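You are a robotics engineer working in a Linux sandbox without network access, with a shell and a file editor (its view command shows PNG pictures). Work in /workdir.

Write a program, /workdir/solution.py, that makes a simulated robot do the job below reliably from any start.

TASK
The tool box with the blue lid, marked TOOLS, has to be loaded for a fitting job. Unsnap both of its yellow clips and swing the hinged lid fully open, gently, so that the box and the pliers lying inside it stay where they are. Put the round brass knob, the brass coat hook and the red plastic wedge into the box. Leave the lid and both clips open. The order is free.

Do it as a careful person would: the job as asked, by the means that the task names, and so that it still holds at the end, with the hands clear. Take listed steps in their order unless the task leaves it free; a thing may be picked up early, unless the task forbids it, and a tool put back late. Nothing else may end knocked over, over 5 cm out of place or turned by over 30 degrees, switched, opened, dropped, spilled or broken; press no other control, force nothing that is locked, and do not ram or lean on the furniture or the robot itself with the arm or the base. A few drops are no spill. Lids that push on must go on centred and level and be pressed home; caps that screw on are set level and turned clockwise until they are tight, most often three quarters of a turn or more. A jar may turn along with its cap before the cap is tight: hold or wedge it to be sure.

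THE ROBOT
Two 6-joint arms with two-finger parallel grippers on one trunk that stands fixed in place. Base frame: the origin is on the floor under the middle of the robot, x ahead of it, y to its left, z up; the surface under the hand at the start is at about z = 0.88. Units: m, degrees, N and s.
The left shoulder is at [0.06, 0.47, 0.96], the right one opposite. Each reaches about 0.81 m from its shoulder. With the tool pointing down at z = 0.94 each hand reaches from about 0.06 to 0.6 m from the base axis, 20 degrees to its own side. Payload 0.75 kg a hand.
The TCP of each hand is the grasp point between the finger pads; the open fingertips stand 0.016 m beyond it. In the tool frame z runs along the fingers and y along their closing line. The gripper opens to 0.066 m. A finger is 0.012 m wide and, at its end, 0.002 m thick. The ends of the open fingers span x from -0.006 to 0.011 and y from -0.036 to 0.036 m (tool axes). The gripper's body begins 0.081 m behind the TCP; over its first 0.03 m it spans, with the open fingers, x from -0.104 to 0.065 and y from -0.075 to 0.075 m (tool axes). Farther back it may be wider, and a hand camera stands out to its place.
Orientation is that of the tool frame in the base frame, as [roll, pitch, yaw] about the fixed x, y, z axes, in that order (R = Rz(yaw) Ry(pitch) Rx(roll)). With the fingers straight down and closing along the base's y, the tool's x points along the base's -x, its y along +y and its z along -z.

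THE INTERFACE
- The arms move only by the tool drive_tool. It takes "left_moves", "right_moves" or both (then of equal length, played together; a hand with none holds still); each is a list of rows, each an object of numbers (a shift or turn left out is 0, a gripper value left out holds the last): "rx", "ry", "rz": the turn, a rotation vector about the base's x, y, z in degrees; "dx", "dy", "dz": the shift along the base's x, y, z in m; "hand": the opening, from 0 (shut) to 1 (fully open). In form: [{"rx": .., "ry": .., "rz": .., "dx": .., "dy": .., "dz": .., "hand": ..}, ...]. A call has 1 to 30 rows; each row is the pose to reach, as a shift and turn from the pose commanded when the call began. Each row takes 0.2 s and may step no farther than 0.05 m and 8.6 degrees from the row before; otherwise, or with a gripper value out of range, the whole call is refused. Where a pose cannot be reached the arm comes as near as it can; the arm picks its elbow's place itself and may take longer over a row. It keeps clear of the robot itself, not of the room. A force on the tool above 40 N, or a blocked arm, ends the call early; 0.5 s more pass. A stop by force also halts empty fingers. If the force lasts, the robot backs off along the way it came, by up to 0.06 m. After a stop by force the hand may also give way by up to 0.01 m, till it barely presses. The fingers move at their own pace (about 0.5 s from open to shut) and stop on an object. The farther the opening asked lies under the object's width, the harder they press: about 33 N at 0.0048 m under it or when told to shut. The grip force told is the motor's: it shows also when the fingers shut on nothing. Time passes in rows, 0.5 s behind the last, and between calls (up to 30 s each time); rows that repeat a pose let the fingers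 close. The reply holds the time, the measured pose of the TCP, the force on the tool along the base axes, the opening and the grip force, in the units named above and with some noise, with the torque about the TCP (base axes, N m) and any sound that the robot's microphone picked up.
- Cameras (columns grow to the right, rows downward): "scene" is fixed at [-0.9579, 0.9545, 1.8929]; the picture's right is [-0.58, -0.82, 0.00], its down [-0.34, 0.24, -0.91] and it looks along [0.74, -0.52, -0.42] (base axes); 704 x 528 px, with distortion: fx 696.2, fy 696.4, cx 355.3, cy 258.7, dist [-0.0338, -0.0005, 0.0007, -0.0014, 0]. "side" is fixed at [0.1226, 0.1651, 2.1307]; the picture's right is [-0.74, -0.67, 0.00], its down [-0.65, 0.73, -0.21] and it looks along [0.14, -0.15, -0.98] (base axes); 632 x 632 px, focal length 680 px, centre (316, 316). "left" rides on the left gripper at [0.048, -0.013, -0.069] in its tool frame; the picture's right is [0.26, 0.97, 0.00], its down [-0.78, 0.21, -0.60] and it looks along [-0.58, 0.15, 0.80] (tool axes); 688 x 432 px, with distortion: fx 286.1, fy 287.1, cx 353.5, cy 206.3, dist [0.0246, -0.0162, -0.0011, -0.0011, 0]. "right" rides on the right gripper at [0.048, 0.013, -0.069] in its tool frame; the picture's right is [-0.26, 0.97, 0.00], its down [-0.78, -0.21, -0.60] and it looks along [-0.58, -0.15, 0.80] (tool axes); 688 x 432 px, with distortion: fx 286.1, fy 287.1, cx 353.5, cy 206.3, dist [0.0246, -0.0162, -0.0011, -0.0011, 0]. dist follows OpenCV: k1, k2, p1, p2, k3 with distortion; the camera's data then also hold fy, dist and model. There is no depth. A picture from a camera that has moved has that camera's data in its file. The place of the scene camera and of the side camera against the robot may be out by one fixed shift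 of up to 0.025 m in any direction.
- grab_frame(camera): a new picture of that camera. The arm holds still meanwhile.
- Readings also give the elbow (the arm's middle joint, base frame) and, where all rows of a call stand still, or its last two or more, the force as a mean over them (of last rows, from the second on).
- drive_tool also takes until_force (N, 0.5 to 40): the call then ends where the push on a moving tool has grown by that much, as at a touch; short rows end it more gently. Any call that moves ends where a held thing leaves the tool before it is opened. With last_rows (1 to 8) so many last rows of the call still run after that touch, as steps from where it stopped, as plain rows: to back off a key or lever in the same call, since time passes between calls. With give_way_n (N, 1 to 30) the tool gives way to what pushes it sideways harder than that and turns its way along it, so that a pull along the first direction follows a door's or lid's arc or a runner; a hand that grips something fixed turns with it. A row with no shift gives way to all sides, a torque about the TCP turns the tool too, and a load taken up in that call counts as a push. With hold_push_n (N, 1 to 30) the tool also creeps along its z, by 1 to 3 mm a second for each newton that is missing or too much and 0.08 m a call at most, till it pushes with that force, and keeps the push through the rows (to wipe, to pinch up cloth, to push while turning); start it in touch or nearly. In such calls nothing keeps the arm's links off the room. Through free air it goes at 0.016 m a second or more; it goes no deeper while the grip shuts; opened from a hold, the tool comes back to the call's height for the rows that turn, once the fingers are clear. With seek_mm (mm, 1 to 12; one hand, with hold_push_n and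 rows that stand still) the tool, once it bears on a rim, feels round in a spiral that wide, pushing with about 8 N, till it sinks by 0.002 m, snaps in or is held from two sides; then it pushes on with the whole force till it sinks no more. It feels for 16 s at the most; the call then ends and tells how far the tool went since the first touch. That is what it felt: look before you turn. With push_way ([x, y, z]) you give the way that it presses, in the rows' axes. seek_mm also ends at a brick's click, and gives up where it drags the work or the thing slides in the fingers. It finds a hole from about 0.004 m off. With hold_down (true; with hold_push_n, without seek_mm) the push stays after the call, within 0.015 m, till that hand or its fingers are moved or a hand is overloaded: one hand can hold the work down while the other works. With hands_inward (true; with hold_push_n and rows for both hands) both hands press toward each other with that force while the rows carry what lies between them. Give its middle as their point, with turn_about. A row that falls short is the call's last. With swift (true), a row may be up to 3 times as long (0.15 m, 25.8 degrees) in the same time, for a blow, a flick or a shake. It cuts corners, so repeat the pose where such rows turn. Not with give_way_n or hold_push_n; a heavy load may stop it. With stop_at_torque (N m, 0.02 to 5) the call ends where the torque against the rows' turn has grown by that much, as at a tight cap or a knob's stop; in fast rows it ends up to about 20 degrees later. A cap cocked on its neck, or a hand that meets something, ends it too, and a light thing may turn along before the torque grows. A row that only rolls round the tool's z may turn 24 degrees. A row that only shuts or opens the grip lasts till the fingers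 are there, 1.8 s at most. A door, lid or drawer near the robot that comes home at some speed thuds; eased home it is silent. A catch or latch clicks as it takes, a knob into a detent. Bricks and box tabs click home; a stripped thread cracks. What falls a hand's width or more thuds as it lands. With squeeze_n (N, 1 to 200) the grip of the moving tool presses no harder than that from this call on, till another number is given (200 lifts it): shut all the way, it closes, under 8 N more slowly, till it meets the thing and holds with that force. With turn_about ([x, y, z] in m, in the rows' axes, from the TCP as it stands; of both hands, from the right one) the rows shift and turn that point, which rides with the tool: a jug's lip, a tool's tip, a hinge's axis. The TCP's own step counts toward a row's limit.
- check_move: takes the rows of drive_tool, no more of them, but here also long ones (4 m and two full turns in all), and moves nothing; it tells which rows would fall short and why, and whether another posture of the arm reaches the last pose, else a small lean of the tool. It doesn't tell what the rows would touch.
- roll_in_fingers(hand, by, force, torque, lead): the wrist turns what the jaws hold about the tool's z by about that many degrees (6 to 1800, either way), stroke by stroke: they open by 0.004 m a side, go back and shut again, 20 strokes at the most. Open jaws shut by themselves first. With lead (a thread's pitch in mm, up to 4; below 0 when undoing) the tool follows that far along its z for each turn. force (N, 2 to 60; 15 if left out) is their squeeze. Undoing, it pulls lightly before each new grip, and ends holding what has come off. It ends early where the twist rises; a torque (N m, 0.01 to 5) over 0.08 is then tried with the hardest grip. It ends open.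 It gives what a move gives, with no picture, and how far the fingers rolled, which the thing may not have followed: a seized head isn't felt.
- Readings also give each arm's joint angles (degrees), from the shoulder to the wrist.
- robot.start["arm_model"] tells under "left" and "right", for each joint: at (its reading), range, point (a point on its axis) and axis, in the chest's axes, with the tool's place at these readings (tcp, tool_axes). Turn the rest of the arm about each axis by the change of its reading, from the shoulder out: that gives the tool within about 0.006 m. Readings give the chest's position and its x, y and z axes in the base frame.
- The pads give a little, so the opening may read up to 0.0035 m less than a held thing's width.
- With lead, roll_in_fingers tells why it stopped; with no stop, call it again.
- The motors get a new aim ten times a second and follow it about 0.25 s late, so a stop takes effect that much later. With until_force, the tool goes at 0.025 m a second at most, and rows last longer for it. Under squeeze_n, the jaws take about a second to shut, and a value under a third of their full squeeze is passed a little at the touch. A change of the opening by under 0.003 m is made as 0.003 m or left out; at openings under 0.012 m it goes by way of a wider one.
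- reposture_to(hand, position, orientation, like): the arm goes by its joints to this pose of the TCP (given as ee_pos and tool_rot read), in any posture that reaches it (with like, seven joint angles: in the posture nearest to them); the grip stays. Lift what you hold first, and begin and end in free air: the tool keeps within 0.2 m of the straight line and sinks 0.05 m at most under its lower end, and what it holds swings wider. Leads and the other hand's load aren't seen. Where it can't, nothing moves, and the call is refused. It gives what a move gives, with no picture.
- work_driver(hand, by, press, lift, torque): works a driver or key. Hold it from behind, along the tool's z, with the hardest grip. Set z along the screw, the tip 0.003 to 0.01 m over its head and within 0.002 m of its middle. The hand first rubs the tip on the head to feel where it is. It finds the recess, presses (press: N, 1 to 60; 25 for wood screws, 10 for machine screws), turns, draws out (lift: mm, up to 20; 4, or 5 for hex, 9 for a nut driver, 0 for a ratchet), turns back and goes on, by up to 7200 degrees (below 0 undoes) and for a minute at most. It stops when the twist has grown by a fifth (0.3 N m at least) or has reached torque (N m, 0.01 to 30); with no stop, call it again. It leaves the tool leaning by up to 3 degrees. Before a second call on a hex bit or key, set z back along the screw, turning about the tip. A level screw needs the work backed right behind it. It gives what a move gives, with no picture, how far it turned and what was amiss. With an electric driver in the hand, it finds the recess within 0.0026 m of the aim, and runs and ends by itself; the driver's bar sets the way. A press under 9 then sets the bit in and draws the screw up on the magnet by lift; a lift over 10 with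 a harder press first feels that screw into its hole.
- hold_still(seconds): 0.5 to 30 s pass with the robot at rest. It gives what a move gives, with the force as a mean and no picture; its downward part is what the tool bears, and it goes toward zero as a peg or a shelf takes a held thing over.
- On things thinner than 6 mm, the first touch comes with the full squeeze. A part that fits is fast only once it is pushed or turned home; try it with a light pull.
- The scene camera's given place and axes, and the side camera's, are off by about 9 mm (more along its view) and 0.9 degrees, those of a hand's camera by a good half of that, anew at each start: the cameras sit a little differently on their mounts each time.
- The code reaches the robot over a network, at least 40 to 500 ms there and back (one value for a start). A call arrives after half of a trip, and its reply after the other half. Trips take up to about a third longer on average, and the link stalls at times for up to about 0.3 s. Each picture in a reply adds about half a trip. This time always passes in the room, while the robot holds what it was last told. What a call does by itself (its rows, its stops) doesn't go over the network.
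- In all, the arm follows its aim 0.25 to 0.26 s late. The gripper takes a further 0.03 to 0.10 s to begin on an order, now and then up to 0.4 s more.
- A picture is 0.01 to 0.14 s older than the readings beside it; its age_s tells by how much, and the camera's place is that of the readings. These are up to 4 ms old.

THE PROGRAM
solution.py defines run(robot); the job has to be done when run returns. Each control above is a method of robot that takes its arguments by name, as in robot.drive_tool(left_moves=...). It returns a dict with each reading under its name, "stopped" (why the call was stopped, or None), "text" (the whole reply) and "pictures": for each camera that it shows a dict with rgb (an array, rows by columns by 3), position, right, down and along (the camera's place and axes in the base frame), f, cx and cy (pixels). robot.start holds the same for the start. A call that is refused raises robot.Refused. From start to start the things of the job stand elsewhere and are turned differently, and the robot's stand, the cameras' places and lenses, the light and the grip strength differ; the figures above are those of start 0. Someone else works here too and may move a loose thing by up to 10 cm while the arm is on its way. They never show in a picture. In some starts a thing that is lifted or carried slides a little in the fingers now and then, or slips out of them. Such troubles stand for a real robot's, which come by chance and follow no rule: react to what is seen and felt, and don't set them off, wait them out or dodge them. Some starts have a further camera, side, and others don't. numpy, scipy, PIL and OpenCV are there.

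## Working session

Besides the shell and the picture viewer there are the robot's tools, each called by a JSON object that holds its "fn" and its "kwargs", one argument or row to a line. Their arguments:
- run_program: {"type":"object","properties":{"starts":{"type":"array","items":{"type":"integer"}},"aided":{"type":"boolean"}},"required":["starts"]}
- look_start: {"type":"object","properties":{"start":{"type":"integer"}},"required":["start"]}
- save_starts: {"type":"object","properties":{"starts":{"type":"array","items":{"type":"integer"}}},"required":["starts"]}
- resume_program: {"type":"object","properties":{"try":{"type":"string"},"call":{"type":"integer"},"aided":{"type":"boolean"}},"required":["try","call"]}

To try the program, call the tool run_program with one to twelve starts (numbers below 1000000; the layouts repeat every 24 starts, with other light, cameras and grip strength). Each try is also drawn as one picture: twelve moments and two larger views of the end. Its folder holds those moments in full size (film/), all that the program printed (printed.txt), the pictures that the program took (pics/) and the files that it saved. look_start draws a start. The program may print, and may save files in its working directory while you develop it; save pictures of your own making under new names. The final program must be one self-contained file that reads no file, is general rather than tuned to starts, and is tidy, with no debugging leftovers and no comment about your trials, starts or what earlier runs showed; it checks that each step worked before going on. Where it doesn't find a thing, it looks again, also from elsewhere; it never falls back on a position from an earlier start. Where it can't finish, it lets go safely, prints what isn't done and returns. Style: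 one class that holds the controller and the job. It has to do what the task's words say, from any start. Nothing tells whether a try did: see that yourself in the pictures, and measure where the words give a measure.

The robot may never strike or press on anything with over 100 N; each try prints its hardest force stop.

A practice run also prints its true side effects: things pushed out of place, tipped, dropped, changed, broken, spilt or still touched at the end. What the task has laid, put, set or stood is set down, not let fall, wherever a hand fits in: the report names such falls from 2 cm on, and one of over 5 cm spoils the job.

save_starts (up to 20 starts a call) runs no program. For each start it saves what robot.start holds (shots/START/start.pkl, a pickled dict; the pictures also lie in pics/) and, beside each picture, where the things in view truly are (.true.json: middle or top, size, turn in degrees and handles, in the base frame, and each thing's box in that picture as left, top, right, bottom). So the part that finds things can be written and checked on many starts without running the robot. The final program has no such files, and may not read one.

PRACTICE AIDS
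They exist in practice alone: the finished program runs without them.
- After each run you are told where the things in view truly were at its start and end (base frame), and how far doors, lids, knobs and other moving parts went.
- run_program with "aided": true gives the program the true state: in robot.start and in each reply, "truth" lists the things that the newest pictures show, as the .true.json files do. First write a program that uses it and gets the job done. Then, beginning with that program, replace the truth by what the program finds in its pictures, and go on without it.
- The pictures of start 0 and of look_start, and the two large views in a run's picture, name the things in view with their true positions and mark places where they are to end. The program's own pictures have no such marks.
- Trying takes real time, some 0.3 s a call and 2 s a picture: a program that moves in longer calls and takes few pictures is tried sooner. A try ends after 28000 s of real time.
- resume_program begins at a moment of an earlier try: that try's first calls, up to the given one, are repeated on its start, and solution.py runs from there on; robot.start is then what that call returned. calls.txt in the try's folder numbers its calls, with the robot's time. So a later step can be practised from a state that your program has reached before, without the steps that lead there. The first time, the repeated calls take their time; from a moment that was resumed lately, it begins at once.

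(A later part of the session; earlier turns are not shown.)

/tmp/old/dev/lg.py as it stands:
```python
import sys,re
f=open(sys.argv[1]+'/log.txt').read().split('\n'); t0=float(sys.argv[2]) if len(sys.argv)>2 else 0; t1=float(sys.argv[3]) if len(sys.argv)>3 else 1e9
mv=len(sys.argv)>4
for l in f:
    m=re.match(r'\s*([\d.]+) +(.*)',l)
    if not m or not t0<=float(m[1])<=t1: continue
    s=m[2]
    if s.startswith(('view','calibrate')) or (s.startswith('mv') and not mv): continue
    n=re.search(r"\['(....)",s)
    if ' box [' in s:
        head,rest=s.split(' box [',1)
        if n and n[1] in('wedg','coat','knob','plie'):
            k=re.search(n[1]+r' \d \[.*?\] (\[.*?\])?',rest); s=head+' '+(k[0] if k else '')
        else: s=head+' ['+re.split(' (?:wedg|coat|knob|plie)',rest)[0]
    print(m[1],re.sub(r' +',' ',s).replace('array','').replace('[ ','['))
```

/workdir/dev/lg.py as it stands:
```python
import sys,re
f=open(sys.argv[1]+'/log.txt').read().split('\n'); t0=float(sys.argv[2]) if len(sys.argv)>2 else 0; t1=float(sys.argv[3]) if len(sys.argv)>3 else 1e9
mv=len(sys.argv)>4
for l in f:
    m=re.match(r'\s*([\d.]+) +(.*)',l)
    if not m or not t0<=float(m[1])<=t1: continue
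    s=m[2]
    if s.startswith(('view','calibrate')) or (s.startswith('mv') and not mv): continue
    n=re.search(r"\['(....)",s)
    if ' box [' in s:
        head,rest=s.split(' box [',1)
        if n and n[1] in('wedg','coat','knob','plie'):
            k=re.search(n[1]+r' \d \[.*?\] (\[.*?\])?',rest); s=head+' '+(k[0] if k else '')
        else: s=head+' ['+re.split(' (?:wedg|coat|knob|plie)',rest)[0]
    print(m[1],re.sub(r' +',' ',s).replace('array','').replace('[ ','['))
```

{"fn": "run_program", "kwargs": {
  "starts": [1236,213],
  "aided": true
}}

```text
start 1236: the program ran to its end; ended at 505 s after 237 calls; force stops 0; side effects: none; picture: runs/048_start1236/film.png
truly, at the start (base frame, m): tool box left latch middle [0.291, -0.004, 1.006], turned to 0.0 degrees (shut 0.0, open 90.0); tool box right latch middle [0.291, -0.244, 1.006], turned to 0.0 degrees (shut 0.0, open 90.0); tool box lid middle [0.408, -0.124, 1.048], turned to -0.0 degrees (shut 0.0, open 100.0); cabinet knob middle [0.31, -0.404, 0.892], turned -6.0 degrees; tool box middle [0.41, -0.124, 0.96], turned -90.0 degrees; coat hook middle [0.422, 0.301, 0.887], turned 81.0 degrees; levelling wedge middle [0.396, -0.486, 0.887], turned 26.0 degrees; screw cup middle [0.37, 0.436, 0.92], turned -90.0 degrees; parts cup middle [0.37, -0.61, 0.92], turned -90.0 degrees; small wire connector drawer middle [0.667, 0.428, 1.202], slid to 0.0 (shut 0.0, open 0.111); large angle bracket drawer middle [0.667, -0.432, 1.1], slid to 0.0 (shut 0.0, open 0.111); tiny wire connector drawer middle [0.667, 0.524, 1.202], slid to 0.0 (shut 0.0, open 0.111); small metric fluted dowel drawer middle [0.667, 0.428, 1.1], slid to 0.0 (shut 0.0, open 0.111); small metric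 wire connector drawer middle [0.667, -0.528, 1.1], slid to 0.0 (shut 0.0, open 0.111); tiny metric fluted dowel drawer middle [0.667, 0.524, 1.1], slid to 0.0 (shut 0.0, open 0.111); small door bumper drawer middle [0.667, 0.428, 1.268], slid to -0.0 (shut 0.0, open 0.111)
truly, at the end (base frame, m): tool box left latch middle [0.289, -0.001, 1.0], turned to 90.0 degrees (shut 0.0, open 90.0); tool box right latch middle [0.29, -0.253, 1.0], turned to 90.0 degrees (shut 0.0, open 90.0); tool box lid middle [0.538, -0.126, 1.143], turned to 99.5 degrees (shut 0.0, open 100.0); cabinet knob middle [0.435, -0.26, 0.897], turned -83.0 degrees; tool box middle [0.408, -0.127, 0.96], turned -90.0 degrees; coat hook middle [0.406, 0.015, 0.892], turned 88.0 degrees; levelling wedge middle [0.365, -0.248, 0.892], turned 117.0 degrees; pliers middle [0.401, -0.128, 0.893], turned -90.0 degrees; screw cup middle [0.37, 0.436, 0.92], turned -90.0 degrees; parts cup middle [0.37, -0.61, 0.92], turned -90.0 degrees; large angle bracket drawer middle [0.667, -0.432, 1.1], slid to 0.0 (shut 0.0, open 0.111); small metric wire connector drawer middle [0.667, -0.528, 1.1], slid to 0.0 (shut 0.0, open 0.111); small wire connector drawer middle [0.667, 0.428, 1.202], slid to 0.0 (shut 0.0, open 0.111); tiny wire connector drawer middle [0.667, 0.524, 1.202], slid to 0.0 (shut 0.0, open 0.111); small metric fluted dowel drawer middle [0.667, 0.428, 1.1], slid to 0.0 (shut 0.0, open 0.111); tiny metric fluted dowel drawer middle [0.667, 0.524, 1.1], slid to 0.0 (shut 0.0, open 0.111)
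truly, parts that move: tool box left latch turns from 0 (shut) to 90 (open) degrees: 0 at the start, 0 to 90 on the way, 90 at the end; tool box right latch turns from 0 (shut) to 90 (open) degrees: 0 at the start, 0 to 90 on the way, 90 at the end; tool box lid turns from 0 (shut) to 100 (open) degrees: -0 at the start, -0 to 99.5 on the way, 99.5 at the end; small wire connector drawer slides from 0 (shut) to 111 (open) mm: 0 at the start, 0 to 0 on the way, 0 at the end; large angle bracket drawer slides from 0 (shut) to 111 (open) mm: 0 at the start, 0 to 0 on the way, 0 at the end; tiny wire connector drawer slides from 0 (shut) to 111 (open) mm: 0 at the start, 0 to 0 on the way, 0 at the end; small metric fluted dowel drawer slides from 0 (shut) to 111 (open) mm: 0 at the start, 0 to 0 on the way, 0 at the end; small metric wire connector drawer slides from 0 (shut) to 111 (open) mm: 0 at the start, 0 to 0 on the way, 0 at the end
Trying again, as injected stop, held.
Trying again, as injected stop, free.
The box is open and loaded.

start 213: the program ran to its end; ended at 501 s after 219 calls; force stops 0; side effects: none; picture: runs/048_start213/film.png
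truly, at the start (base frame, m): tool box left latch middle [0.291, 0.217, 1.006], turned to 0.0 degrees (shut 0.0, open 90.0); tool box right latch middle [0.291, -0.023, 1.006], turned to 0.0 degrees (shut 0.0, open 90.0); tool box lid middle [0.408, 0.097, 1.048], turned to -0.0 degrees (shut 0.0, open 100.0); cabinet knob middle [0.41, -0.226, 0.892], turned 78.0 degrees; tool box middle [0.41, 0.097, 0.96], turned -90.0 degrees; coat hook middle [0.363, 0.393, 0.887], turned 177.0 degrees; levelling wedge middle [0.549, -0.295, 0.887], turned -10.0 degrees; parts cup middle [0.37, -0.51, 0.92], turned -90.0 degrees; screw cup middle [0.37, 0.657, 0.92], turned -90.0 degrees; medium loose tenon middle [0.636, 0.41, 1.025], turned -176.0 degrees; small loose tenon middle [0.64, 0.511, 1.024], turned -176.0 degrees; large angle bracket middle [0.635, -0.315, 1.102], turned 9.0 degrees; medium wire connector drawer middle [0.667, 0.432, 1.202], slid to 0.0 (shut 0.0, open 0.111); medium metric fluted dowel drawer middle [0.667, 0.432, 1.1], slid to -0.0 (shut 0.0, open 0.111); small metric wire connector drawer middle [0.667, -0.428, 1.1], slid to 0.0 (shut 0.0, open 0.111); large metric wire connector drawer middle [0.667, -0.524, 1.1], slid to 0.0 (shut 0.0, open 0.111)
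truly, at the end (base frame, m): tool box left latch middle [0.289, 0.224, 1.0], turned to 90.0 degrees (shut 0.0, open 90.0); tool box right latch middle [0.288, -0.029, 1.0], turned to 90.0 degrees (shut 0.0, open 90.0); tool box lid middle [0.538, 0.096, 1.143], turned to 100.0 degrees (shut 0.0, open 100.0); cabinet knob middle [0.457, 0.047, 0.897], turned 68.0 degrees; tool box middle [0.407, 0.097, 0.96], turned -90.0 degrees; coat hook middle [0.406, 0.235, 0.892], turned -92.0 degrees; levelling wedge middle [0.455, -0.031, 0.892], turned -86.0 degrees; pliers middle [0.4, 0.096, 0.893], turned -90.0 degrees; parts cup middle [0.37, -0.51, 0.92], turned -90.0 degrees; screw cup middle [0.37, 0.657, 0.92], turned -90.0 degrees; large angle bracket middle [0.635, -0.315, 1.102], turned 9.0 degrees; medium loose tenon middle [0.636, 0.41, 1.025], turned -176.0 degrees; small loose tenon middle [0.64, 0.511, 1.024], turned -176.0 degrees; medium wire connector drawer middle [0.667, 0.432, 1.202], slid to 0.0 (shut 0.0, open 0.111); medium metric fluted dowel drawer middle [0.667, 0.432, 1.1], slid to -0.0 (shut 0.0, open 0.111); small metric wire connector drawer middle [0.667, -0.428, 1.1], slid to 0.0 (shut 0.0, open 0.111)
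truly, parts that move: tool box left latch turns from 0 (shut) to 90 (open) degrees: 0 at the start, 0 to 90 on the way, 90 at the end; tool box right latch turns from 0 (shut) to 90 (open) degrees: 0 at the start, 0 to 90 on the way, 90 at the end; tool box lid turns from 0 (shut) to 100 (open) degrees: -0 at the start, -0 to 100 on the way, 100 at the end; medium wire connector drawer slides from 0 (shut) to 111 (open) mm: 0 at the start, 0 to 0 on the way, 0 at the end; medium metric fluted dowel drawer slides from 0 (shut) to 111 (open) mm: -0 at the start, -0 to -0 on the way, -0 at the end; small metric wire connector drawer slides from 0 (shut) to 111 (open) mm: 0 at the start, 0 to 0 on the way, 0 at the end; large metric wire connector drawer slides from 0 (shut) to 111 (open) mm: 0 at the start, 0 to 0 on the way, 0 at the end; small wire connector drawer slides from 0 (shut) to 111 (open) mm: 0 at the start, 0 to 0 on the way, 0 at the end
Trying again, as injected stop, held.
Trying again, as injected stop, free.
The box is open and loaded.
```

```bash
cd /workdir && cat src/*.py > solution.py; d=$(ls -d runs/*_start1236 | tail -1); python3 dev/lg.py $d 160 420 1 | grep -v " take \[0\| locate \[0\|inspect_box \[0\|track\|recognise\|find_box" | cut -c1-150 | head -50
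```

```text
160.5 mv r open_lid [0.4713 -0.125 1.2391] err [2.2 4.9 -8.1] F [0.4, 1.3, 0.2] w 0.066 q [58, 8, 83, -90, 57, 0] 
163.0 mv r inspect_lid [0.224 -0.1444 1.2286] err [-1.4 4.6 -1.6] F [1.3, 15.8, 7.7] w 0.066 q [92, -5, 84, -63, 98, -46] 
163.0 inspect_lid ['right'] [0.402 -0.13 -0.001] [-6, -3, 0] ang [90, 90, 100] [90.0, 90.0, 99.5]
163.0 open_lid [] [0.402 -0.13 -0.001] [-6, -3, 0] ang [90, 90, 100] [90.0, 90.0, 99.5]
167.3 locate ['pliers'] plie 0 [0.402 -0.131] [1, -3, 0]
174.0 locate ['coat hook'] coat 0 [0.415 0.297] [-7, -4, 1]
174.0 landing ['coat hook'] price 2.29 left hold 0.07 tilt 10 w 0.045 [0.439 -0.019 0.911] 3.0s
174.0 landing ['coat hook'] price 2.11 left hold 0.07 tilt -10 w 0.045 [0.445 -0.011 0.912] 3.2s
199.8 take ['coat hook'] coat 0 [0.416 0.3 ] [-6, -1, 2]
201.6 mv l put_in [0.4206 0.3023 0.936 ] err [1.2 0.9 -5.2] F [-1.0, -0.9, -10.2] w 0.0458 q [-20, 10, 102, -11, 67, 82] 
207.1 mv l put_in [0.3657 -0.0154 1.1016] err [-0.6 -0.1 -0.5] F [-8.1, 21.0, -12.1] w 0.0458 q [-66, 23, 59, 28, 68, -17] 
210.6 mv l put_in [0.4277 -0.0109 0.9482] err [-1.5 0.8 -2. ] F [-8.0, 13.4, -2.8] w 0.0458 q [-58, 51, 33, 18, 86, -2] 
210.6 INJECT held
210.6 put_in ['coat hook'] RAISED RuntimeError('injected stop, held')
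214.1 mv l let_go [0.3672 -0.0179 1.0903] err [1. -2.6 -11.9] F [11.2, -26.1, 8.3] w 0.0458 q [-66, 25, 58, 28, 69, -17] 
218.0 mv l let_go [0.419 0.3024 0.9442] err [-0.4 1.1 3. ] F [0.5, -1.0, 3.9] w 0.0456 q [-20, 10, 100, -10, 69, 84] 
220.0 mv l let_go [0.4176 0.295 0.9001] err [-0.8 1.1 1.4] F [4.0, 0.6, 6.2] w 0.0456 q [-21, 14, 104, -11, 62, 85] 
221.2 mv l let_go [0.4171 0.2941 0.8988] err [-1.4 0.2 0.1] F [4.7, 0.3, 4.7] w 0.0576 q [-21, 14, 104, -11, 62, 85] 
222.4 mv l let_go [0.4165 0.2942 0.898 ] err [-2. 0.2 -0.7] F [-7.9, 3.1, 1.4] w 0.0656 q [-21, 14, 104, -11, 62, 85] 
224.3 mv l let_go [0.4186 0.3015 0.9333] err [0.1 0.9 -4.2] F [-0.4, -0.8, -9.7] w 0.0656 q [-21, 12, 99, -10, 70, 88] 
225.3 mv l let_go [0.4191 0.3015 0.9338] err [0.6 0.9 -3.7] F [-0.1, -0.5, -8.2] w 0.0656 q [-21, 12, 99, -10, 70, 88] 
225.3 let_go [] [0.402 -0.13 -0.001] [-6, -3, 0] ang [90, 90, 100] [90.0, 90.0, 99.5]
238.4 inspect_box [] [0.4 -0.132 -0.01 ] [-8, -5, -1] ang [90, 90, 100] [90.0, 90.0, 99.5]
245.1 locate ['coat hook'] coat 0 [0.413 0.3 ] [-7, -4, 0]
245.1 landing ['coat hook'] price 102.35 left hold 0.04 tilt -5 w 0.045 [0.434 -0.017 0.911] 3.1s
245.1 landing ['coat hook'] price 2.67 left hold 0.26 tilt -15 w 0.045 [0.449 -0.017 0.912] 3.1s
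245.1 landing ['coat hook'] price 3.05 left hold 0.07 tilt -10 w 0.045 [0.436 -0.025 0.915] 3.0s
245.1 landing ['coat hook'] price 2.21 left hold 0.04 tilt -5 w 0.045 [0.446 -0.015 0.915] 2.9s
245.1 landing ['coat hook'] price 0.88 right hold 0.81 tilt -45 w 0.045 [0.401 -0.011 0.907] 5.2s
245.1 landing ['coat hook'] price 0.92 right hold 0.84 tilt -45 w 0.045 [0.402 -0.012 0.907] 5.5s
245.1 shifting ['coat hook'] price 1.49 left hold 0.02 tilt 0 w 0.045 [0.2958 0.2224 0.9319] 17.6s
290.1 take ['coat hook'] coat 0 [0.415 0.298] [-5, -6, -1]
294.4 mv l shift [0.2954 0.2099 0.9019] err [0.3 -1.6 -2. ] F [11.3, -11.7, -2.0] w 0.0452 q [-48, 6, 114, 0, 61, -100] 
295.9 mv l shift [0.2947 0.21 0.895 ] err [-0.4 -1.5 2.1] F [-1.0, 1.9, 4.8] w 0.0452 q [-48, 7, 115, 0, 58, -100] 
297.1 mv l shift [0.294 0.2099 0.8937] err [-1.2 -1.6 0.8] F [2.7, -2.1, 6.0] w 0.0572 q [-48, 7, 115, 0, 58, -100] 
299.3 mv l shift [0.2933 0.2123 0.9383] err [-0.2 -1.9 -2.7] F [0.2, 0.6, -9.7] w 0.0572 q [-48, 3, 111, 0, 67, -100] 
300.3 mv l shift [0.2929 0.2117 0.9397] err [-0.5 -2.5 -1.3] F [1.3, -2.2, -7.9] w 0.066 q [-48, 2, 111, 0, 67, -100] 
300.3 shift ['coat hook'] coat 0 [0.297 0.218] [-123, -86, -27]
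302.0 MOVED coat hook [0.42, 0.304, 0.887] [0.304, 0.222, 0.887] tilt 0
302.0 locate ['coat hook'] coat 0 [0.298 0.221] [-6, -1, -1]
302.0 landing ['coat hook'] price 2.60 left hold 0.05 tilt -5 w 0.045 [0.441 -0.021 0.911] 3.4s
302.0 landing ['coat hook'] price 0.83 right hold 0.76 tilt -45 w 0.045 [0.401 -0.011 0.907] 5.4s
302.0 landing ['coat hook'] price 2.43 left hold 0.05 tilt 5 w 0.045 [0.436 -0.021 0.91 ] 3.1s
302.0 landing ['coat hook'] price 0.83 right hold 0.76 tilt -45 w 0.045 [0.401 -0.011 0.906] 5.3s
345.8 take ['coat hook'] coat 0 [0.294 0.218] [-10, -4, -1]
347.9 mv r put_in [0.2672 0.176 0.9098] err [0.8 -1. -17.6] F [8.2, 31.3, -1.8] w 0.0448 q [77, 47, 56, -27, 40, 39] 
353.1 mv r put_in [0.4031 -0.1712 1.0917] err [3.2 0.9 -4.7] F [15.7, 8.9, 3.5] w 0.0448 q [26, 4, 89, 39, 70, -72] 
354.2 mv r put_in [0.4005 -0.1733 1.094 ] err [0.6 -1.3 -2.5] F [9.7, 4.0, -1.5] w 0.0448 q [26, 3, 90, 39, 70, -72] 
357.9 mv r put_in [0.3964 -0.0427 0.9512] err [-4.8 0.1 6.7] F [-12.3, -11.5, -0.7] w 0.0448 q [41, 22, 90, 42, 47, -73] 
359.5 mv r put_in [0.3964 -0.0232 0.9279] err [-5. -0.5 6.5] F [-12.2, -12.8, 0.2] w 0.0448 q [43, 26, 88, 43, 44, -73] 
```

```bash
cd /workdir; cmp solution.py <(cat src/*.py) && echo "solution.py is the clean build"; awk 'length>120' solution.py | wc -l; diff final_044.py solution.py; for d in runs/048_*; do echo $d; python3 dev/lg.py $d 160 600 1 | grep -A3 "INJECT free" | cut -c1-150; done
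```

```text
solution.py is the clean build
0
49a50
>                 + [[x, y, -0.086, 0.005] for x in (-0.02, 0.02) for y in (-0.07, 0.07)]
105,110c106,112
<     nearest = np.full(points.shape[:-1], np.inf)
<     for middle, axes, half in blocks:
<         x, y, z = np.moveaxis(abs((points - middle) @ axes) - half, -1, 0)
<         outside = np.sqrt(np.maximum(x, 0) ** 2 + np.maximum(y, 0) ** 2 + np.maximum(z, 0) ** 2)
<         nearest = np.minimum(nearest, outside + np.minimum(np.maximum(np.maximum(x, y), z), 0))
<     return nearest
---
>     middles, axes, halves = (np.array(values, np.float32) for values in zip(*blocks))
>     offsets, distances = flip(axes) @ middles[..., None], []
>     # Small batches are several times faster than all points at once.
>     for batch in np.array_split(points.reshape(-1, 3).astype(np.float32), points.size // 3000 + 1):
>         beyond = abs(flip(axes) @ batch.T - offsets) - halves[..., None]
>         distances.append((np.sqrt((np.maximum(beyond, 0) ** 2).sum(1)) + np.minimum(beyond.max(1), 0)).min(0))
>     return np.concatenate(distances).reshape(points.shape[:-1])
185a188
>         self.ways_out = {}
420a424,430
>     def leave_box(self, hand):
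>         """Takes a hand that is in the box back up the way it came, from wherever it has got to."""
>         path = self.ways_out[hand]
>         passed = np.count_nonzero(self.forward(hand, path[:-1])[0][:, 2] < self.pose(hand)[0][2] + 0.01)
>         self.drive({hand: path[passed:] + self.trim[hand]}, step=0.015)
>         del self.ways_out[hand]
> 
422c432,435
<         """Draws the tool back along itself, as far as that gains it room."""
---
>         """Takes the tool out of the box, or draws it back along itself as far as that gains it room."""
>         if hand in self.ways_out:
>             self.leave_box(hand)
>             return
796c809,810
<         cost = price((8 * DEG - self.slack(paths).min(1)) / (6.5 * DEG), abs(np.diff(paths, axis=1)).max((1, 2)))
---
>         cost = price((8 * DEG - self.slack(paths).min(1)) / (6.5 * DEG), abs(np.diff(paths, axis=1)).max((1, 2)),
>                      1 - paths[..., 2].min(1) / STRETCHED)
829a844,845
>         # The way up is checked in short steps, or a corner of the hand could clip the rim between two of them.
>         shares = np.linspace(0, 1, 21)[:, None]
838,839c854
<             rise = np.linspace(0, HEIGHT + 0.03, 5)[:, None]
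<             tcps = tcp[:, None] + rise * (tool[..., 2] / tool[:, 2:, 2])[:, None]
---
>             tcps = tcp[:, None] + (HEIGHT + 0.03) * shares * (tool[..., 2] / tool[:, 2:, 2])[:, None]
841,842c856,857
<             leaning = leaning[:, None] * [[0], [0], [0], [0.5], [1]]
<             tools = Rotation.from_rotvec(leaning.reshape(-1, 3)).as_matrix().reshape(-1, 5, 3, 3) @ tool[:, None]
---
>             leaning = leaning[:, None] * np.maximum(2 * shares - 1, 0)
>             tools = Rotation.from_rotvec(leaning.reshape(-1, 3)).as_matrix().reshape(*tcps.shape, 3) @ tool[:, None]
1076,1077c1091,1093
<         self.drive({hand: path[-2:0:-1] + self.trim[hand]}, step=0.015)
<         near = bottom + 0.3 * (tcps[1] - tcps[0])
---
>         self.ways_out[hand] = path
>         self.drive({hand: path[-2:3:-1] + self.trim[hand]}, step=0.015)
>         near = bottom + 1.5 * (tcps[1] - tcps[0])
1085c1101
<         self.drive({hand: path[1:] + self.trim[hand]}, step=0.015)
---
>         self.leave_box(hand)
runs/048_start1236
363.7 INJECT free
363.7 put_in ['coat hook'] RAISED RuntimeError('injected stop, free')
365.2 mv r let_go [0.4013 -0.0092 0.9082] err [-0.4 1.1 0.9] F [2.0, 4.3, 1.0] w 0.0658 q [44, 30, 85, 44, 42, -73] 
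369.6 mv r let_go [0.4021 -0.1706 1.0909] err [2.3 1.4 -5.6] F [1.3, 0.5, -8.9] w 0.0658 q [26, 3, 90, 39, 69, -72] 
runs/048_start213
353.1 INJECT free
353.1 put_in ['wedge'] RAISED RuntimeError('injected stop, free')
354.8 mv r let_go [0.4558 -0.0221 0.9139] err [2.1 -0.9 2.1] F [20.0, 22.1, 7.8] w 0.0636 q [54, 45, 51, -16, 72, -36] 
358.5 mv r let_go [0.3845 -0.0178 1.0925] err [-0.9 0.7 -7.9] F [11.7, 18.6, 5.5] w 0.0644 q [63, 13, 79, -32, 49, -14] 
```

{"fn": "run_program", "kwargs": {
  "starts": [2402,2405,2410,2411,2412,2413,2416,2419,2420,2421,2422,2423]
}}

```text
start 2402: the program ran to its end; ended at 437 s after 186 calls; force stops 0; side effects: none; picture: runs/049_start2402/film.png
truly, at the start (base frame, m): tool box left latch middle [0.291, -0.003, 1.006], turned to 0.0 degrees (shut 0.0, open 90.0); tool box right latch middle [0.291, -0.243, 1.006], turned to 0.0 degrees (shut 0.0, open 90.0); tool box lid middle [0.408, -0.123, 1.048], turned to -0.0 degrees (shut 0.0, open 100.0); cabinet knob middle [0.431, -0.408, 0.892], turned -166.0 degrees; tool box middle [0.41, -0.123, 0.96], turned -90.0 degrees; coat hook middle [0.4, 0.314, 0.887], turned 138.0 degrees; levelling wedge middle [0.514, -0.553, 0.887], turned -16.0 degrees; screw cup middle [0.37, 0.437, 0.92], turned -90.0 degrees; parts cup middle [0.37, -0.61, 0.92], turned -90.0 degrees; large angle bracket middle [0.635, -0.415, 1.102], turned 9.0 degrees; large angle bracket middle [0.633, -0.451, 1.102], turned -172.0 degrees; small angle bracket middle [0.617, -0.316, 1.098], turned -86.0 degrees; small wire connector drawer middle [0.667, 0.428, 1.202], slid to 0.0 (shut 0.0, open 0.111); tiny wire connector drawer middle [0.667, 0.524, 1.202], slid to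 0.0 (shut 0.0, open 0.111); large angle bracket drawer middle [0.667, -0.432, 1.1], slid to 0.0 (shut 0.0, open 0.111); large metric door bumper middle [0.625, -0.602, 1.027], turned -81.0 degrees
truly, at the end (base frame, m): tool box left latch middle [0.29, -0.001, 1.0], turned to 90.0 degrees (shut 0.0, open 90.0); tool box right latch middle [0.292, -0.253, 1.0], turned to 90.0 degrees (shut 0.0, open 90.0); tool box lid middle [0.541, -0.125, 1.143], turned to 100.0 degrees (shut 0.0, open 100.0); cabinet knob middle [0.465, -0.18, 0.897], turned 49.0 degrees; tool box middle [0.41, -0.126, 0.96], turned -89.0 degrees; coat hook middle [0.41, 0.003, 0.892], turned -92.0 degrees; levelling wedge middle [0.419, -0.262, 0.892], turned -5.0 degrees; pliers middle [0.403, -0.127, 0.893], turned -89.0 degrees; screw cup middle [0.37, 0.437, 0.92], turned -90.0 degrees; parts cup middle [0.37, -0.61, 0.92], turned -90.0 degrees; large angle bracket middle [0.635, -0.415, 1.102], turned 9.0 degrees; large angle bracket middle [0.633, -0.451, 1.102], turned -172.0 degrees; small angle bracket middle [0.617, -0.316, 1.098], turned -86.0 degrees; large angle bracket drawer middle [0.667, -0.432, 1.1], slid to 0.0 (shut 0.0, open 0.111); large metric door bumper middle [0.625, -0.602, 1.027], turned -81.0 degrees; small metric wire connector drawer middle [0.667, -0.528, 1.1], slid to 0.0 (shut 0.0, open 0.111)
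truly, parts that move: tool box left latch turns from 0 (shut) to 90 (open) degrees: 0 at the start, 0 to 90 on the way, 90 at the end; tool box right latch turns from 0 (shut) to 90 (open) degrees: 0 at the start, 0 to 90 on the way, 90 at the end; tool box lid turns from 0 (shut) to 100 (open) degrees: -0 at the start, -0 to 100 on the way, 100 at the end; small wire connector drawer slides from 0 (shut) to 111 (open) mm: 0 at the start, 0 to 0 on the way, 0 at the end; tiny wire connector drawer slides from 0 (shut) to 111 (open) mm: 0 at the start, 0 to 0 on the way, 0 at the end; large angle bracket drawer slides from 0 (shut) to 111 (open) mm: 0 at the start, 0 to 0 on the way, 0 at the end; tiny door bumper drawer slides from 0 (shut) to 111 (open) mm: 0 at the start, 0 to 0 on the way, 0 at the end; small metric wire connector drawer slides from 0 (shut) to 111 (open) mm: 0 at the start, 0 to 0 on the way, 0 at the end
The box is open and loaded.

start 2405: the program ran to its end; ended at 349 s after 185 calls; force stops 0; side effects: none; picture: runs/049_start2405/film.png
truly, at the start (base frame, m): tool box left latch middle [0.291, -0.007, 1.006], turned to 0.0 degrees (shut 0.0, open 90.0); tool box right latch middle [0.291, -0.247, 1.006], turned to 0.0 degrees (shut 0.0, open 90.0); tool box lid middle [0.408, -0.127, 1.048], turned to -0.0 degrees (shut 0.0, open 100.0); cabinet knob middle [0.287, -0.415, 0.892], turned 50.0 degrees; tool box middle [0.41, -0.127, 0.96], turned -90.0 degrees; coat hook middle [0.275, 0.213, 0.887], turned 83.0 degrees; levelling wedge middle [0.547, -0.481, 0.887], turned -84.0 degrees; screw cup middle [0.37, 0.433, 0.92], turned -90.0 degrees; parts cup middle [0.37, -0.61, 0.92], turned -90.0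 degrees; small wire connector drawer middle [0.667, 0.428, 1.202], slid to 0.0 (shut 0.0, open 0.111); tiny wire connector drawer middle [0.667, 0.524, 1.202], slid to 0.0 (shut 0.0, open 0.111); small metric fluted dowel drawer middle [0.667, 0.428, 1.1], slid to 0.0 (shut 0.0, open 0.111); large angle bracket drawer middle [0.667, -0.432, 1.1], slid to 0.0 (shut 0.0, open 0.111); tiny metric fluted dowel drawer middle [0.667, 0.524, 1.1], slid to 0.0 (shut 0.0, open 0.111); small metric wire connector drawer middle [0.667, -0.528, 1.1], slid to 0.0 (shut 0.0, open 0.111); small door bumper drawer middle [0.667, 0.428, 1.268], slid to -0.0 (shut 0.0, open 0.111)
truly, at the end (base frame, m): tool box left latch middle [0.29, -0.001, 1.0], turned to 90.0 degrees (shut 0.0, open 90.0); tool box right latch middle [0.289, -0.253, 1.0], turned to 90.0 degrees (shut 0.0, open 90.0); tool box lid middle [0.539, -0.128, 1.143], turned to 100.0 degrees (shut 0.0, open 100.0); cabinet knob middle [0.385, -0.251, 0.897], turned -139.0 degrees; tool box middle [0.408, -0.128, 0.96], turned -90.0 degrees; coat hook middle [0.412, 0.012, 0.892], turned 89.0 degrees; levelling wedge middle [0.451, -0.249, 0.892], turned 62.0 degrees; pliers middle [0.401, -0.129, 0.893], turned -90.0 degrees; screw cup middle [0.37, 0.433, 0.92], turned -90.0 degrees; parts cup middle [0.37, -0.61, 0.92], turned -90.0 degrees; large angle bracket drawer middle [0.667, -0.432, 1.1], slid to 0.0 (shut 0.0, open 0.111); small metric wire connector drawer middle [0.667, -0.528, 1.1], slid to 0.0 (shut 0.0, open 0.111); small wire connector drawer middle [0.667, 0.428, 1.202], slid to 0.0 (shut 0.0, open 0.111); tiny wire connector drawer middle [0.667, 0.524, 1.202], slid to 0.0 (shut 0.0, open 0.111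); small metric fluted dowel drawer middle [0.667, 0.428, 1.1], slid to 0.0 (shut 0.0, open 0.111); tiny metric fluted dowel drawer middle [0.667, 0.524, 1.1], slid to 0.0 (shut 0.0, open 0.111)
truly, parts that move: tool box left latch turns from 0 (shut) to 90 (open) degrees: 0 at the start, 0 to 90 on the way, 90 at the end; tool box right latch turns from 0 (shut) to 90 (open) degrees: 0 at the start, 0 to 90 on the way, 90 at the end; tool box lid turns from 0 (shut) to 100 (open) degrees: -0 at the start, -0 to 100 on the way, 100 at the end; small wire connector drawer slides from 0 (shut) to 111 (open) mm: 0 at the start, 0 to 0 on the way, 0 at the end; tiny wire connector drawer slides from 0 (shut) to 111 (open) mm: 0 at the start, 0 to 0 on the way, 0 at the end; small metric fluted dowel drawer slides from 0 (shut) to 111 (open) mm: 0 at the start, 0 to 0 on the way, 0 at the end; large angle bracket drawer slides from 0 (shut) to 111 (open) mm: 0 at the start, 0 to 0 on the way, 0 at the end; tiny metric fluted dowel drawer slides from 0 (shut) to 111 (open) mm: 0 at the start, 0 to 0 on the way, 0 at the end
The box is open and loaded.

start 2410: the program ran to its end; ended at 373 s after 183 calls; force stops 0; side effects: none; picture: runs/049_start2410/film.png
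truly, at the start (base frame, m): tool box left latch middle [0.386, -0.08, 1.006], turned to 0.0 degrees (shut 0.0, open 90.0); tool box right latch middle [0.386, -0.32, 1.006], turned to 0.0 degrees (shut 0.0, open 90.0); tool box lid middle [0.503, -0.2, 1.048], turned to -0.0 degrees (shut 0.0, open 100.0); cabinet knob middle [0.441, -0.534, 0.892], turned -91.0 degrees; tool box middle [0.505, -0.2, 0.96], turned -90.0 degrees; coat hook middle [0.351, 0.111, 0.887], turned 25.0 degrees; levelling wedge middle [0.592, -0.609, 0.887], turned 78.0 degrees; screw cup middle [0.465, 0.36, 0.92], turned -90.0 degrees; large angle bracket middle [0.685, -0.565, 1.102], turned 9.0 degrees; parts cup middle [0.42, -0.76, 0.92], turned -90.0 degrees; large angle bracket middle [0.683, -0.601, 1.102], turned -172.0 degrees; small angle bracket drawer middle [0.717, -0.486, 1.1], slid to 0.0 (shut 0.0, open 0.111); tiny wire connector drawer middle [0.717, 0.374, 1.202], slid to 0.0 (shut 0.0, open 0.111); tiny metric fluted dowel drawer middle [0.717, 0.374, 1.1], slid to 0.0 (shut 0.0, open 0.111); large metric shelf pin middle [0.668, -0.575, 0.959], turned 95.0 degrees; small metric wall anchor drawer middle [0.717, -0.486, 1.034], slid to -0.0 (shut 0.0, open 0.111)
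truly, at the end (base frame, m): tool box left latch middle [0.387, -0.074, 1.0], turned to 90.0 degrees (shut 0.0, open 90.0); tool box right latch middle [0.386, -0.326, 1.0], turned to 90.0 degrees (shut 0.0, open 90.0); tool box lid middle [0.618, -0.2, 1.146], turned to 90.2 degrees (shut 0.0, open 100.0); cabinet knob middle [0.555, -0.242, 0.897], turned 146.0 degrees; tool box middle [0.505, -0.2, 0.96], turned -90.0 degrees; coat hook middle [0.508, -0.064, 0.892], turned 90.0 degrees; levelling wedge middle [0.545, -0.321, 0.892], turned 58.0 degrees; screw cup middle [0.465, 0.36, 0.92], turned -90.0 degrees; large angle bracket middle [0.685, -0.565, 1.102], turned 9.0 degrees; parts cup middle [0.42, -0.76, 0.92], turned -90.0 degrees; large angle bracket middle [0.683, -0.601, 1.102], turned -172.0 degrees; small angle bracket drawer middle [0.717, -0.486, 1.1], slid to 0.0 (shut 0.0, open 0.111); large metric shelf pin middle [0.668, -0.575, 0.959], turned 95.0 degrees; small metric wall anchor drawer middle [0.717, -0.486, 1.034], slid to -0.0 (shut 0.0, open 0.111); large angle bracket drawer middle [0.717, -0.582, 1.1], slid to 0.0 (shut 0.0, open 0.111); tiny wire connector drawer middle [0.717, 0.374, 1.202], slid to 0.0 (shut 0.0, open 0.111)
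truly, parts that move: tool box left latch turns from 0 (shut) to 90 (open) degrees: 0 at the start, 0 to 90 on the way, 90 at the end; tool box right latch turns from 0 (shut) to 90 (open) degrees: 0 at the start, 0 to 90 on the way, 90 at the end; tool box lid turns from 0 (shut) to 100 (open) degrees: -0 at the start, -0 to 90.2 on the way, 90.2 at the end; small angle bracket drawer slides from 0 (shut) to 111 (open) mm: 0 at the start, 0 to 0 on the way, 0 at the end; tiny wire connector drawer slides from 0 (shut) to 111 (open) mm: 0 at the start, 0 to 0 on the way, 0 at the end; tiny metric fluted dowel drawer slides from 0 (shut) to 111 (open) mm: 0 at the start, 0 to 0 on the way, 0 at the end; small metric wall anchor drawer slides from 0 (shut) to 111 (open) mm: -0 at the start, -0 to -0 on the way, -0 at the end; tiny inch hex nut drawer slides from 0 (shut) to 111 (open) mm: 0 at the start, 0 to 0 on the way, 0 at the end
The box is open and loaded.

start 2411: the program ran to its end; ended at 300 s after 162 calls; force stops 0; side effects: none; picture: runs/049_start2411/film.png
truly, at the start (base frame, m): tool box left latch middle [0.291, 0.021, 1.006], turned to 0.0 degrees (shut 0.0, open 90.0); tool box right latch middle [0.291, -0.219, 1.006], turned to 0.0 degrees (shut 0.0, open 90.0); tool box lid middle [0.408, -0.099, 1.048], turned to -0.0 degrees (shut 0.0, open 100.0); cabinet knob middle [0.281, -0.378, 0.892], turned -134.0 degrees; tool box middle [0.41, -0.099, 0.96], turned -90.0 degrees; coat hook middle [0.323, 0.25, 0.887], turned 140.0 degrees; levelling wedge middle [0.338, -0.505, 0.887], turned 7.0 degrees; screw cup middle [0.37, 0.461, 0.92], turned -90.0 degrees; parts cup middle [0.37, -0.61, 0.92], turned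 -90.0 degrees; small wire connector drawer middle [0.667, 0.428, 1.202], slid to 0.0 (shut 0.0, open 0.111); small metric fluted dowel drawer middle [0.667, 0.428, 1.1], slid to 0.0 (shut 0.0, open 0.111); tiny wire connector drawer middle [0.667, 0.524, 1.202], slid to 0.0 (shut 0.0, open 0.111); large angle bracket drawer middle [0.667, -0.432, 1.1], slid to 0.0 (shut 0.0, open 0.111); tiny metric fluted dowel drawer middle [0.667, 0.524, 1.1], slid to 0.0 (shut 0.0, open 0.111); small metric wire connector drawer middle [0.667, -0.528, 1.1], slid to 0.0 (shut 0.0, open 0.111); small door bumper drawer middle [0.667, 0.428, 1.268], slid to -0.0 (shut 0.0, open 0.111)
truly, at the end (base frame, m): tool box left latch middle [0.29, 0.025, 1.0], turned to 90.0 degrees (shut 0.0, open 90.0); tool box right latch middle [0.291, -0.227, 1.0], turned to 90.0 degrees (shut 0.0, open 90.0); tool box lid middle [0.54, -0.1, 1.143], turned to 100.0 degrees (shut 0.0, open 100.0); cabinet knob middle [0.407, 0.041, 0.897], turned -144.0 degrees; tool box middle [0.409, -0.1, 0.96], turned -90.0 degrees; coat hook middle [0.455, 0.032, 0.892], turned 132.0 degrees; levelling wedge middle [0.45, -0.227, 0.892], turned -51.0 degrees; pliers middle [0.402, -0.101, 0.893], turned -90.0 degrees; screw cup middle [0.37, 0.461, 0.92], turned -90.0 degrees; parts cup middle [0.37, -0.61, 0.92], turned -90.0 degrees; large angle bracket drawer middle [0.667, -0.432, 1.1], slid to 0.0 (shut 0.0, open 0.111); small metric wire connector drawer middle [0.667, -0.528, 1.1], slid to 0.0 (shut 0.0, open 0.111); large metric wall anchor drawer middle [0.667, -0.432, 1.034], slid to -0.0 (shut 0.0, open 0.111); small wire connector drawer middle [0.667, 0.428, 1.202], slid to 0.0 (shut 0.0, open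 0.111); tiny wire connector drawer middle [0.667, 0.524, 1.202], slid to 0.0 (shut 0.0, open 0.111); small metric door bumper drawer middle [0.667, -0.528, 1.034], slid to 0.0 (shut 0.0, open 0.111)
truly, parts that move: tool box left latch turns from 0 (shut) to 90 (open) degrees: 0 at the start, 0 to 90 on the way, 90 at the end; tool box right latch turns from 0 (shut) to 90 (open) degrees: 0 at the start, 0 to 90 on the way, 90 at the end; tool box lid turns from 0 (shut) to 100 (open) degrees: -0 at the start, -0 to 100 on the way, 100 at the end; small wire connector drawer slides from 0 (shut) to 111 (open) mm: 0 at the start, 0 to 0 on the way, 0 at the end; small metric fluted dowel drawer slides from 0 (shut) to 111 (open) mm: 0 at the start, 0 to 0 on the way, 0 at the end; tiny wire connector drawer slides from 0 (shut) to 111 (open) mm: 0 at the start, 0 to 0 on the way, 0 at the end; large angle bracket drawer slides from 0 (shut) to 111 (open) mm: 0 at the start, 0 to 0 on the way, 0 at the end; tiny metric fluted dowel drawer slides from 0 (shut) to 111 (open) mm: 0 at the start, 0 to 0 on the way, 0 at the end
The box is open and loaded.

start 2412: the program ran to its end; ended at 339 s after 190 calls; force stops 0; side effects: none; picture: runs/049_start2412/film.png
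truly, at the start (base frame, m): tool box left latch middle [0.291, -0.004, 1.006], turned to 0.0 degrees (shut 0.0, open 90.0); tool box right latch middle [0.291, -0.244, 1.006], turned to 0.0 degrees (shut 0.0, open 90.0); tool box lid middle [0.408, -0.124, 1.048], turned to -0.0 degrees (shut 0.0, open 100.0); cabinet knob middle [0.31, -0.404, 0.892], turned -6.0 degrees; tool box middle [0.41, -0.124, 0.96], turned -90.0 degrees; coat hook middle [0.422, 0.301, 0.887], turned 81.0 degrees; levelling wedge middle [0.396, -0.486, 0.887], turned 26.0 degrees; screw cup middle [0.37, 0.436, 0.92], turned -90.0 degrees; parts cup middle [0.37, -0.61, 0.92], turned -90.0 degrees; large angle bracket middle [0.635, -0.415, 1.102], turned 9.0 degrees; small angle bracket middle [0.617, -0.316, 1.098], turned -86.0 degrees; medium door bumper middle [0.619, 0.316, 1.26], turned -100.0 degrees; small wire connector drawer middle [0.667, 0.428, 1.202], slid to 0.0 (shut 0.0, open 0.111); large angle bracket drawer middle [0.667, -0.432, 1.1], slid to 0.0 (shut 0.0, open 0.111); small metric fluted dowel drawer middle [0.667, 0.428, 1.1], slid to 0.0 (shut 0.0, open 0.111); small metric wire connector drawer middle [0.667, -0.528, 1.1], slid to 0.0 (shut 0.0, open 0.111)
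truly, at the end (base frame, m): tool box left latch middle [0.287, 0.0, 1.0], turned to 90.0 degrees (shut 0.0, open 90.0); tool box right latch middle [0.287, -0.252, 1.0], turned to 90.0 degrees (shut 0.0, open 90.0); tool box lid middle [0.536, -0.125, 1.143], turned to 100.0 degrees (shut 0.0, open 100.0); cabinet knob middle [0.409, -0.264, 0.897], turned -129.0 degrees; tool box middle [0.406, -0.126, 0.96], turned -90.0 degrees; coat hook middle [0.448, 0.002, 0.892], turned 131.0 degrees; levelling wedge middle [0.385, 0.007, 0.892], turned -144.0 degrees; pliers middle [0.398, -0.127, 0.893], turned -90.0 degrees; screw cup middle [0.37, 0.436, 0.92], turned -90.0 degrees; parts cup middle [0.37, -0.61, 0.92], turned -90.0 degrees; large angle bracket middle [0.635, -0.415, 1.102], turned 9.0 degrees; small angle bracket middle [0.617, -0.316, 1.098], turned -86.0 degrees; large angle bracket drawer middle [0.667, -0.432, 1.1], slid to 0.0 (shut 0.0, open 0.111); medium door bumper middle [0.619, 0.316, 1.26], turned -100.0 degrees; small metric wire connector drawer middle [0.667, -0.528, 1.1], slid to 0.0 (shut 0.0, open 0.111); small wire connector drawer middle [0.667, 0.428, 1.202], slid to 0.0 (shut 0.0, open 0.111)
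truly, parts that move: tool box left latch turns from 0 (shut) to 90 (open) degrees: 0 at the start, 0 to 90 on the way, 90 at the end; tool box right latch turns from 0 (shut) to 90 (open) degrees: 0 at the start, 0 to 90 on the way, 90 at the end; tool box lid turns from 0 (shut) to 100 (open) degrees: -0 at the start, -0 to 100 on the way, 100 at the end; small wire connector drawer slides from 0 (shut) to 111 (open) mm: 0 at the start, 0 to 0 on the way, 0 at the end; large angle bracket drawer slides from 0 (shut) to 111 (open) mm: 0 at the start, 0 to 0 on the way, 0 at the end; small metric fluted dowel drawer slides from 0 (shut) to 111 (open) mm: 0 at the start, 0 to 0 on the way, 0 at the end; small metric wire connector drawer slides from 0 (shut) to 111 (open) mm: 0 at the start, 0 to 0 on the way, 0 at the end; tiny metric fluted dowel drawer slides from 0 (shut) to 111 (open) mm: 0 at the start, 0 to 0 on the way, 0 at the end
Trouble with the left clip: a move was stopped in row 4 (left hand): the held thing left the tool; the commanded pose is now the measured one.
The box is open and loaded.

start 2413: the program ran to its end; ended at 327 s after 178 calls; force stops 0; side effects: none; picture: runs/049_start2413/film.png
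truly, at the start (base frame, m): tool box left latch middle [0.291, 0.207, 1.006], turned to 0.0 degrees (shut 0.0, open 90.0); tool box right latch middle [0.291, -0.033, 1.006], turned to 0.0 degrees (shut 0.0, open 90.0); tool box lid middle [0.408, 0.087, 1.048], turned to -0.0 degrees (shut 0.0, open 100.0); cabinet knob middle [0.397, -0.214, 0.892], turned -38.0 degrees; tool box middle [0.41, 0.087, 0.96], turned -90.0 degrees; coat hook middle [0.291, 0.394, 0.887], turned 178.0 degrees; levelling wedge middle [0.484, -0.212, 0.887], turned -2.0 degrees; parts cup middle [0.37, -0.51, 0.92], turned -90.0 degrees; screw cup middle [0.37, 0.647, 0.92], turned -90.0 degrees; large angle bracket middle [0.633, -0.351, 1.102], turned -172.0 degrees; large angle bracket middle [0.635, -0.315, 1.102], turned 9.0 degrees; medium wire connector drawer middle [0.667, 0.432, 1.202], slid to 0.0 (shut 0.0, open 0.111); medium metric fluted dowel drawer middle [0.667, 0.432, 1.1], slid to -0.0 (shut 0.0, open 0.111); small metric wire connector drawer middle [0.667, -0.428, 1.1], slid to 0.0 (shut 0.0, open 0.111); small wire connector drawer middle [0.667, 0.528, 1.202], slid to 0.0 (shut 0.0, open 0.111); large metric wire connector drawer middle [0.667, -0.524, 1.1], slid to 0.0 (shut 0.0, open 0.111)
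truly, at the end (base frame, m): tool box left latch middle [0.29, 0.214, 1.0], turned to 90.0 degrees (shut 0.0, open 90.0); tool box right latch middle [0.29, -0.038, 1.0], turned to 90.0 degrees (shut 0.0, open 90.0); tool box lid middle [0.54, 0.088, 1.143], turned to 100.0 degrees (shut 0.0, open 100.0); cabinet knob middle [0.465, 0.045, 0.897], turned -57.0 degrees; tool box middle [0.409, 0.088, 0.96], turned -90.0 degrees; coat hook middle [0.412, 0.217, 0.892], turned 88.0 degrees; levelling wedge middle [0.463, -0.039, 0.892], turned -88.0 degrees; pliers middle [0.401, 0.087, 0.893], turned -90.0 degrees; parts cup middle [0.37, -0.51, 0.92], turned -90.0 degrees; screw cup middle [0.37, 0.647, 0.92], turned -90.0 degrees; medium wire connector drawer middle [0.667, 0.432, 1.202], slid to 0.0 (shut 0.0, open 0.111); medium metric fluted dowel drawer middle [0.667, 0.432, 1.1], slid to -0.0 (shut 0.0, open 0.111); small wire connector drawer middle [0.667, 0.528, 1.202], slid to 0.0 (shut 0.0, open 0.111); large angle bracket middle [0.635, -0.315, 1.102], turned 9.0 degrees; large angle bracket middle [0.633, -0.351, 1.102], turned -172.0 degrees; small metric fluted dowel drawer middle [0.667, 0.528, 1.1], slid to 0.0 (shut 0.0, open 0.111)
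truly, parts that move: tool box left latch turns from 0 (shut) to 90 (open) degrees: 0 at the start, 0 to 90 on the way, 90 at the end; tool box right latch turns from 0 (shut) to 90 (open) degrees: 0 at the start, 0 to 90 on the way, 90 at the end; tool box lid turns from 0 (shut) to 100 (open) degrees: -0 at the start, -0 to 100 on the way, 100 at the end; medium wire connector drawer slides from 0 (shut) to 111 (open) mm: 0 at the start, 0 to 0 on the way, 0 at the end; medium metric fluted dowel drawer slides from 0 (shut) to 111 (open) mm: -0 at the start, -0 to -0 on the way, -0 at the end; small metric wire connector drawer slides from 0 (shut) to 111 (open) mm: 0 at the start, 0 to 0 on the way, 0 at the end; small wire connector drawer slides from 0 (shut) to 111 (open) mm: 0 at the start, 0 to 0 on the way, 0 at the end; large metric wire connector drawer slides from 0 (shut) to 111 (open) mm: 0 at the start, 0 to 0 on the way, 0 at the end
The box is open and loaded.

start 2416: the program ran to its end; ended at 420 s after 207 calls; force stops 0; side effects: none; picture: runs/049_start2416/film.png
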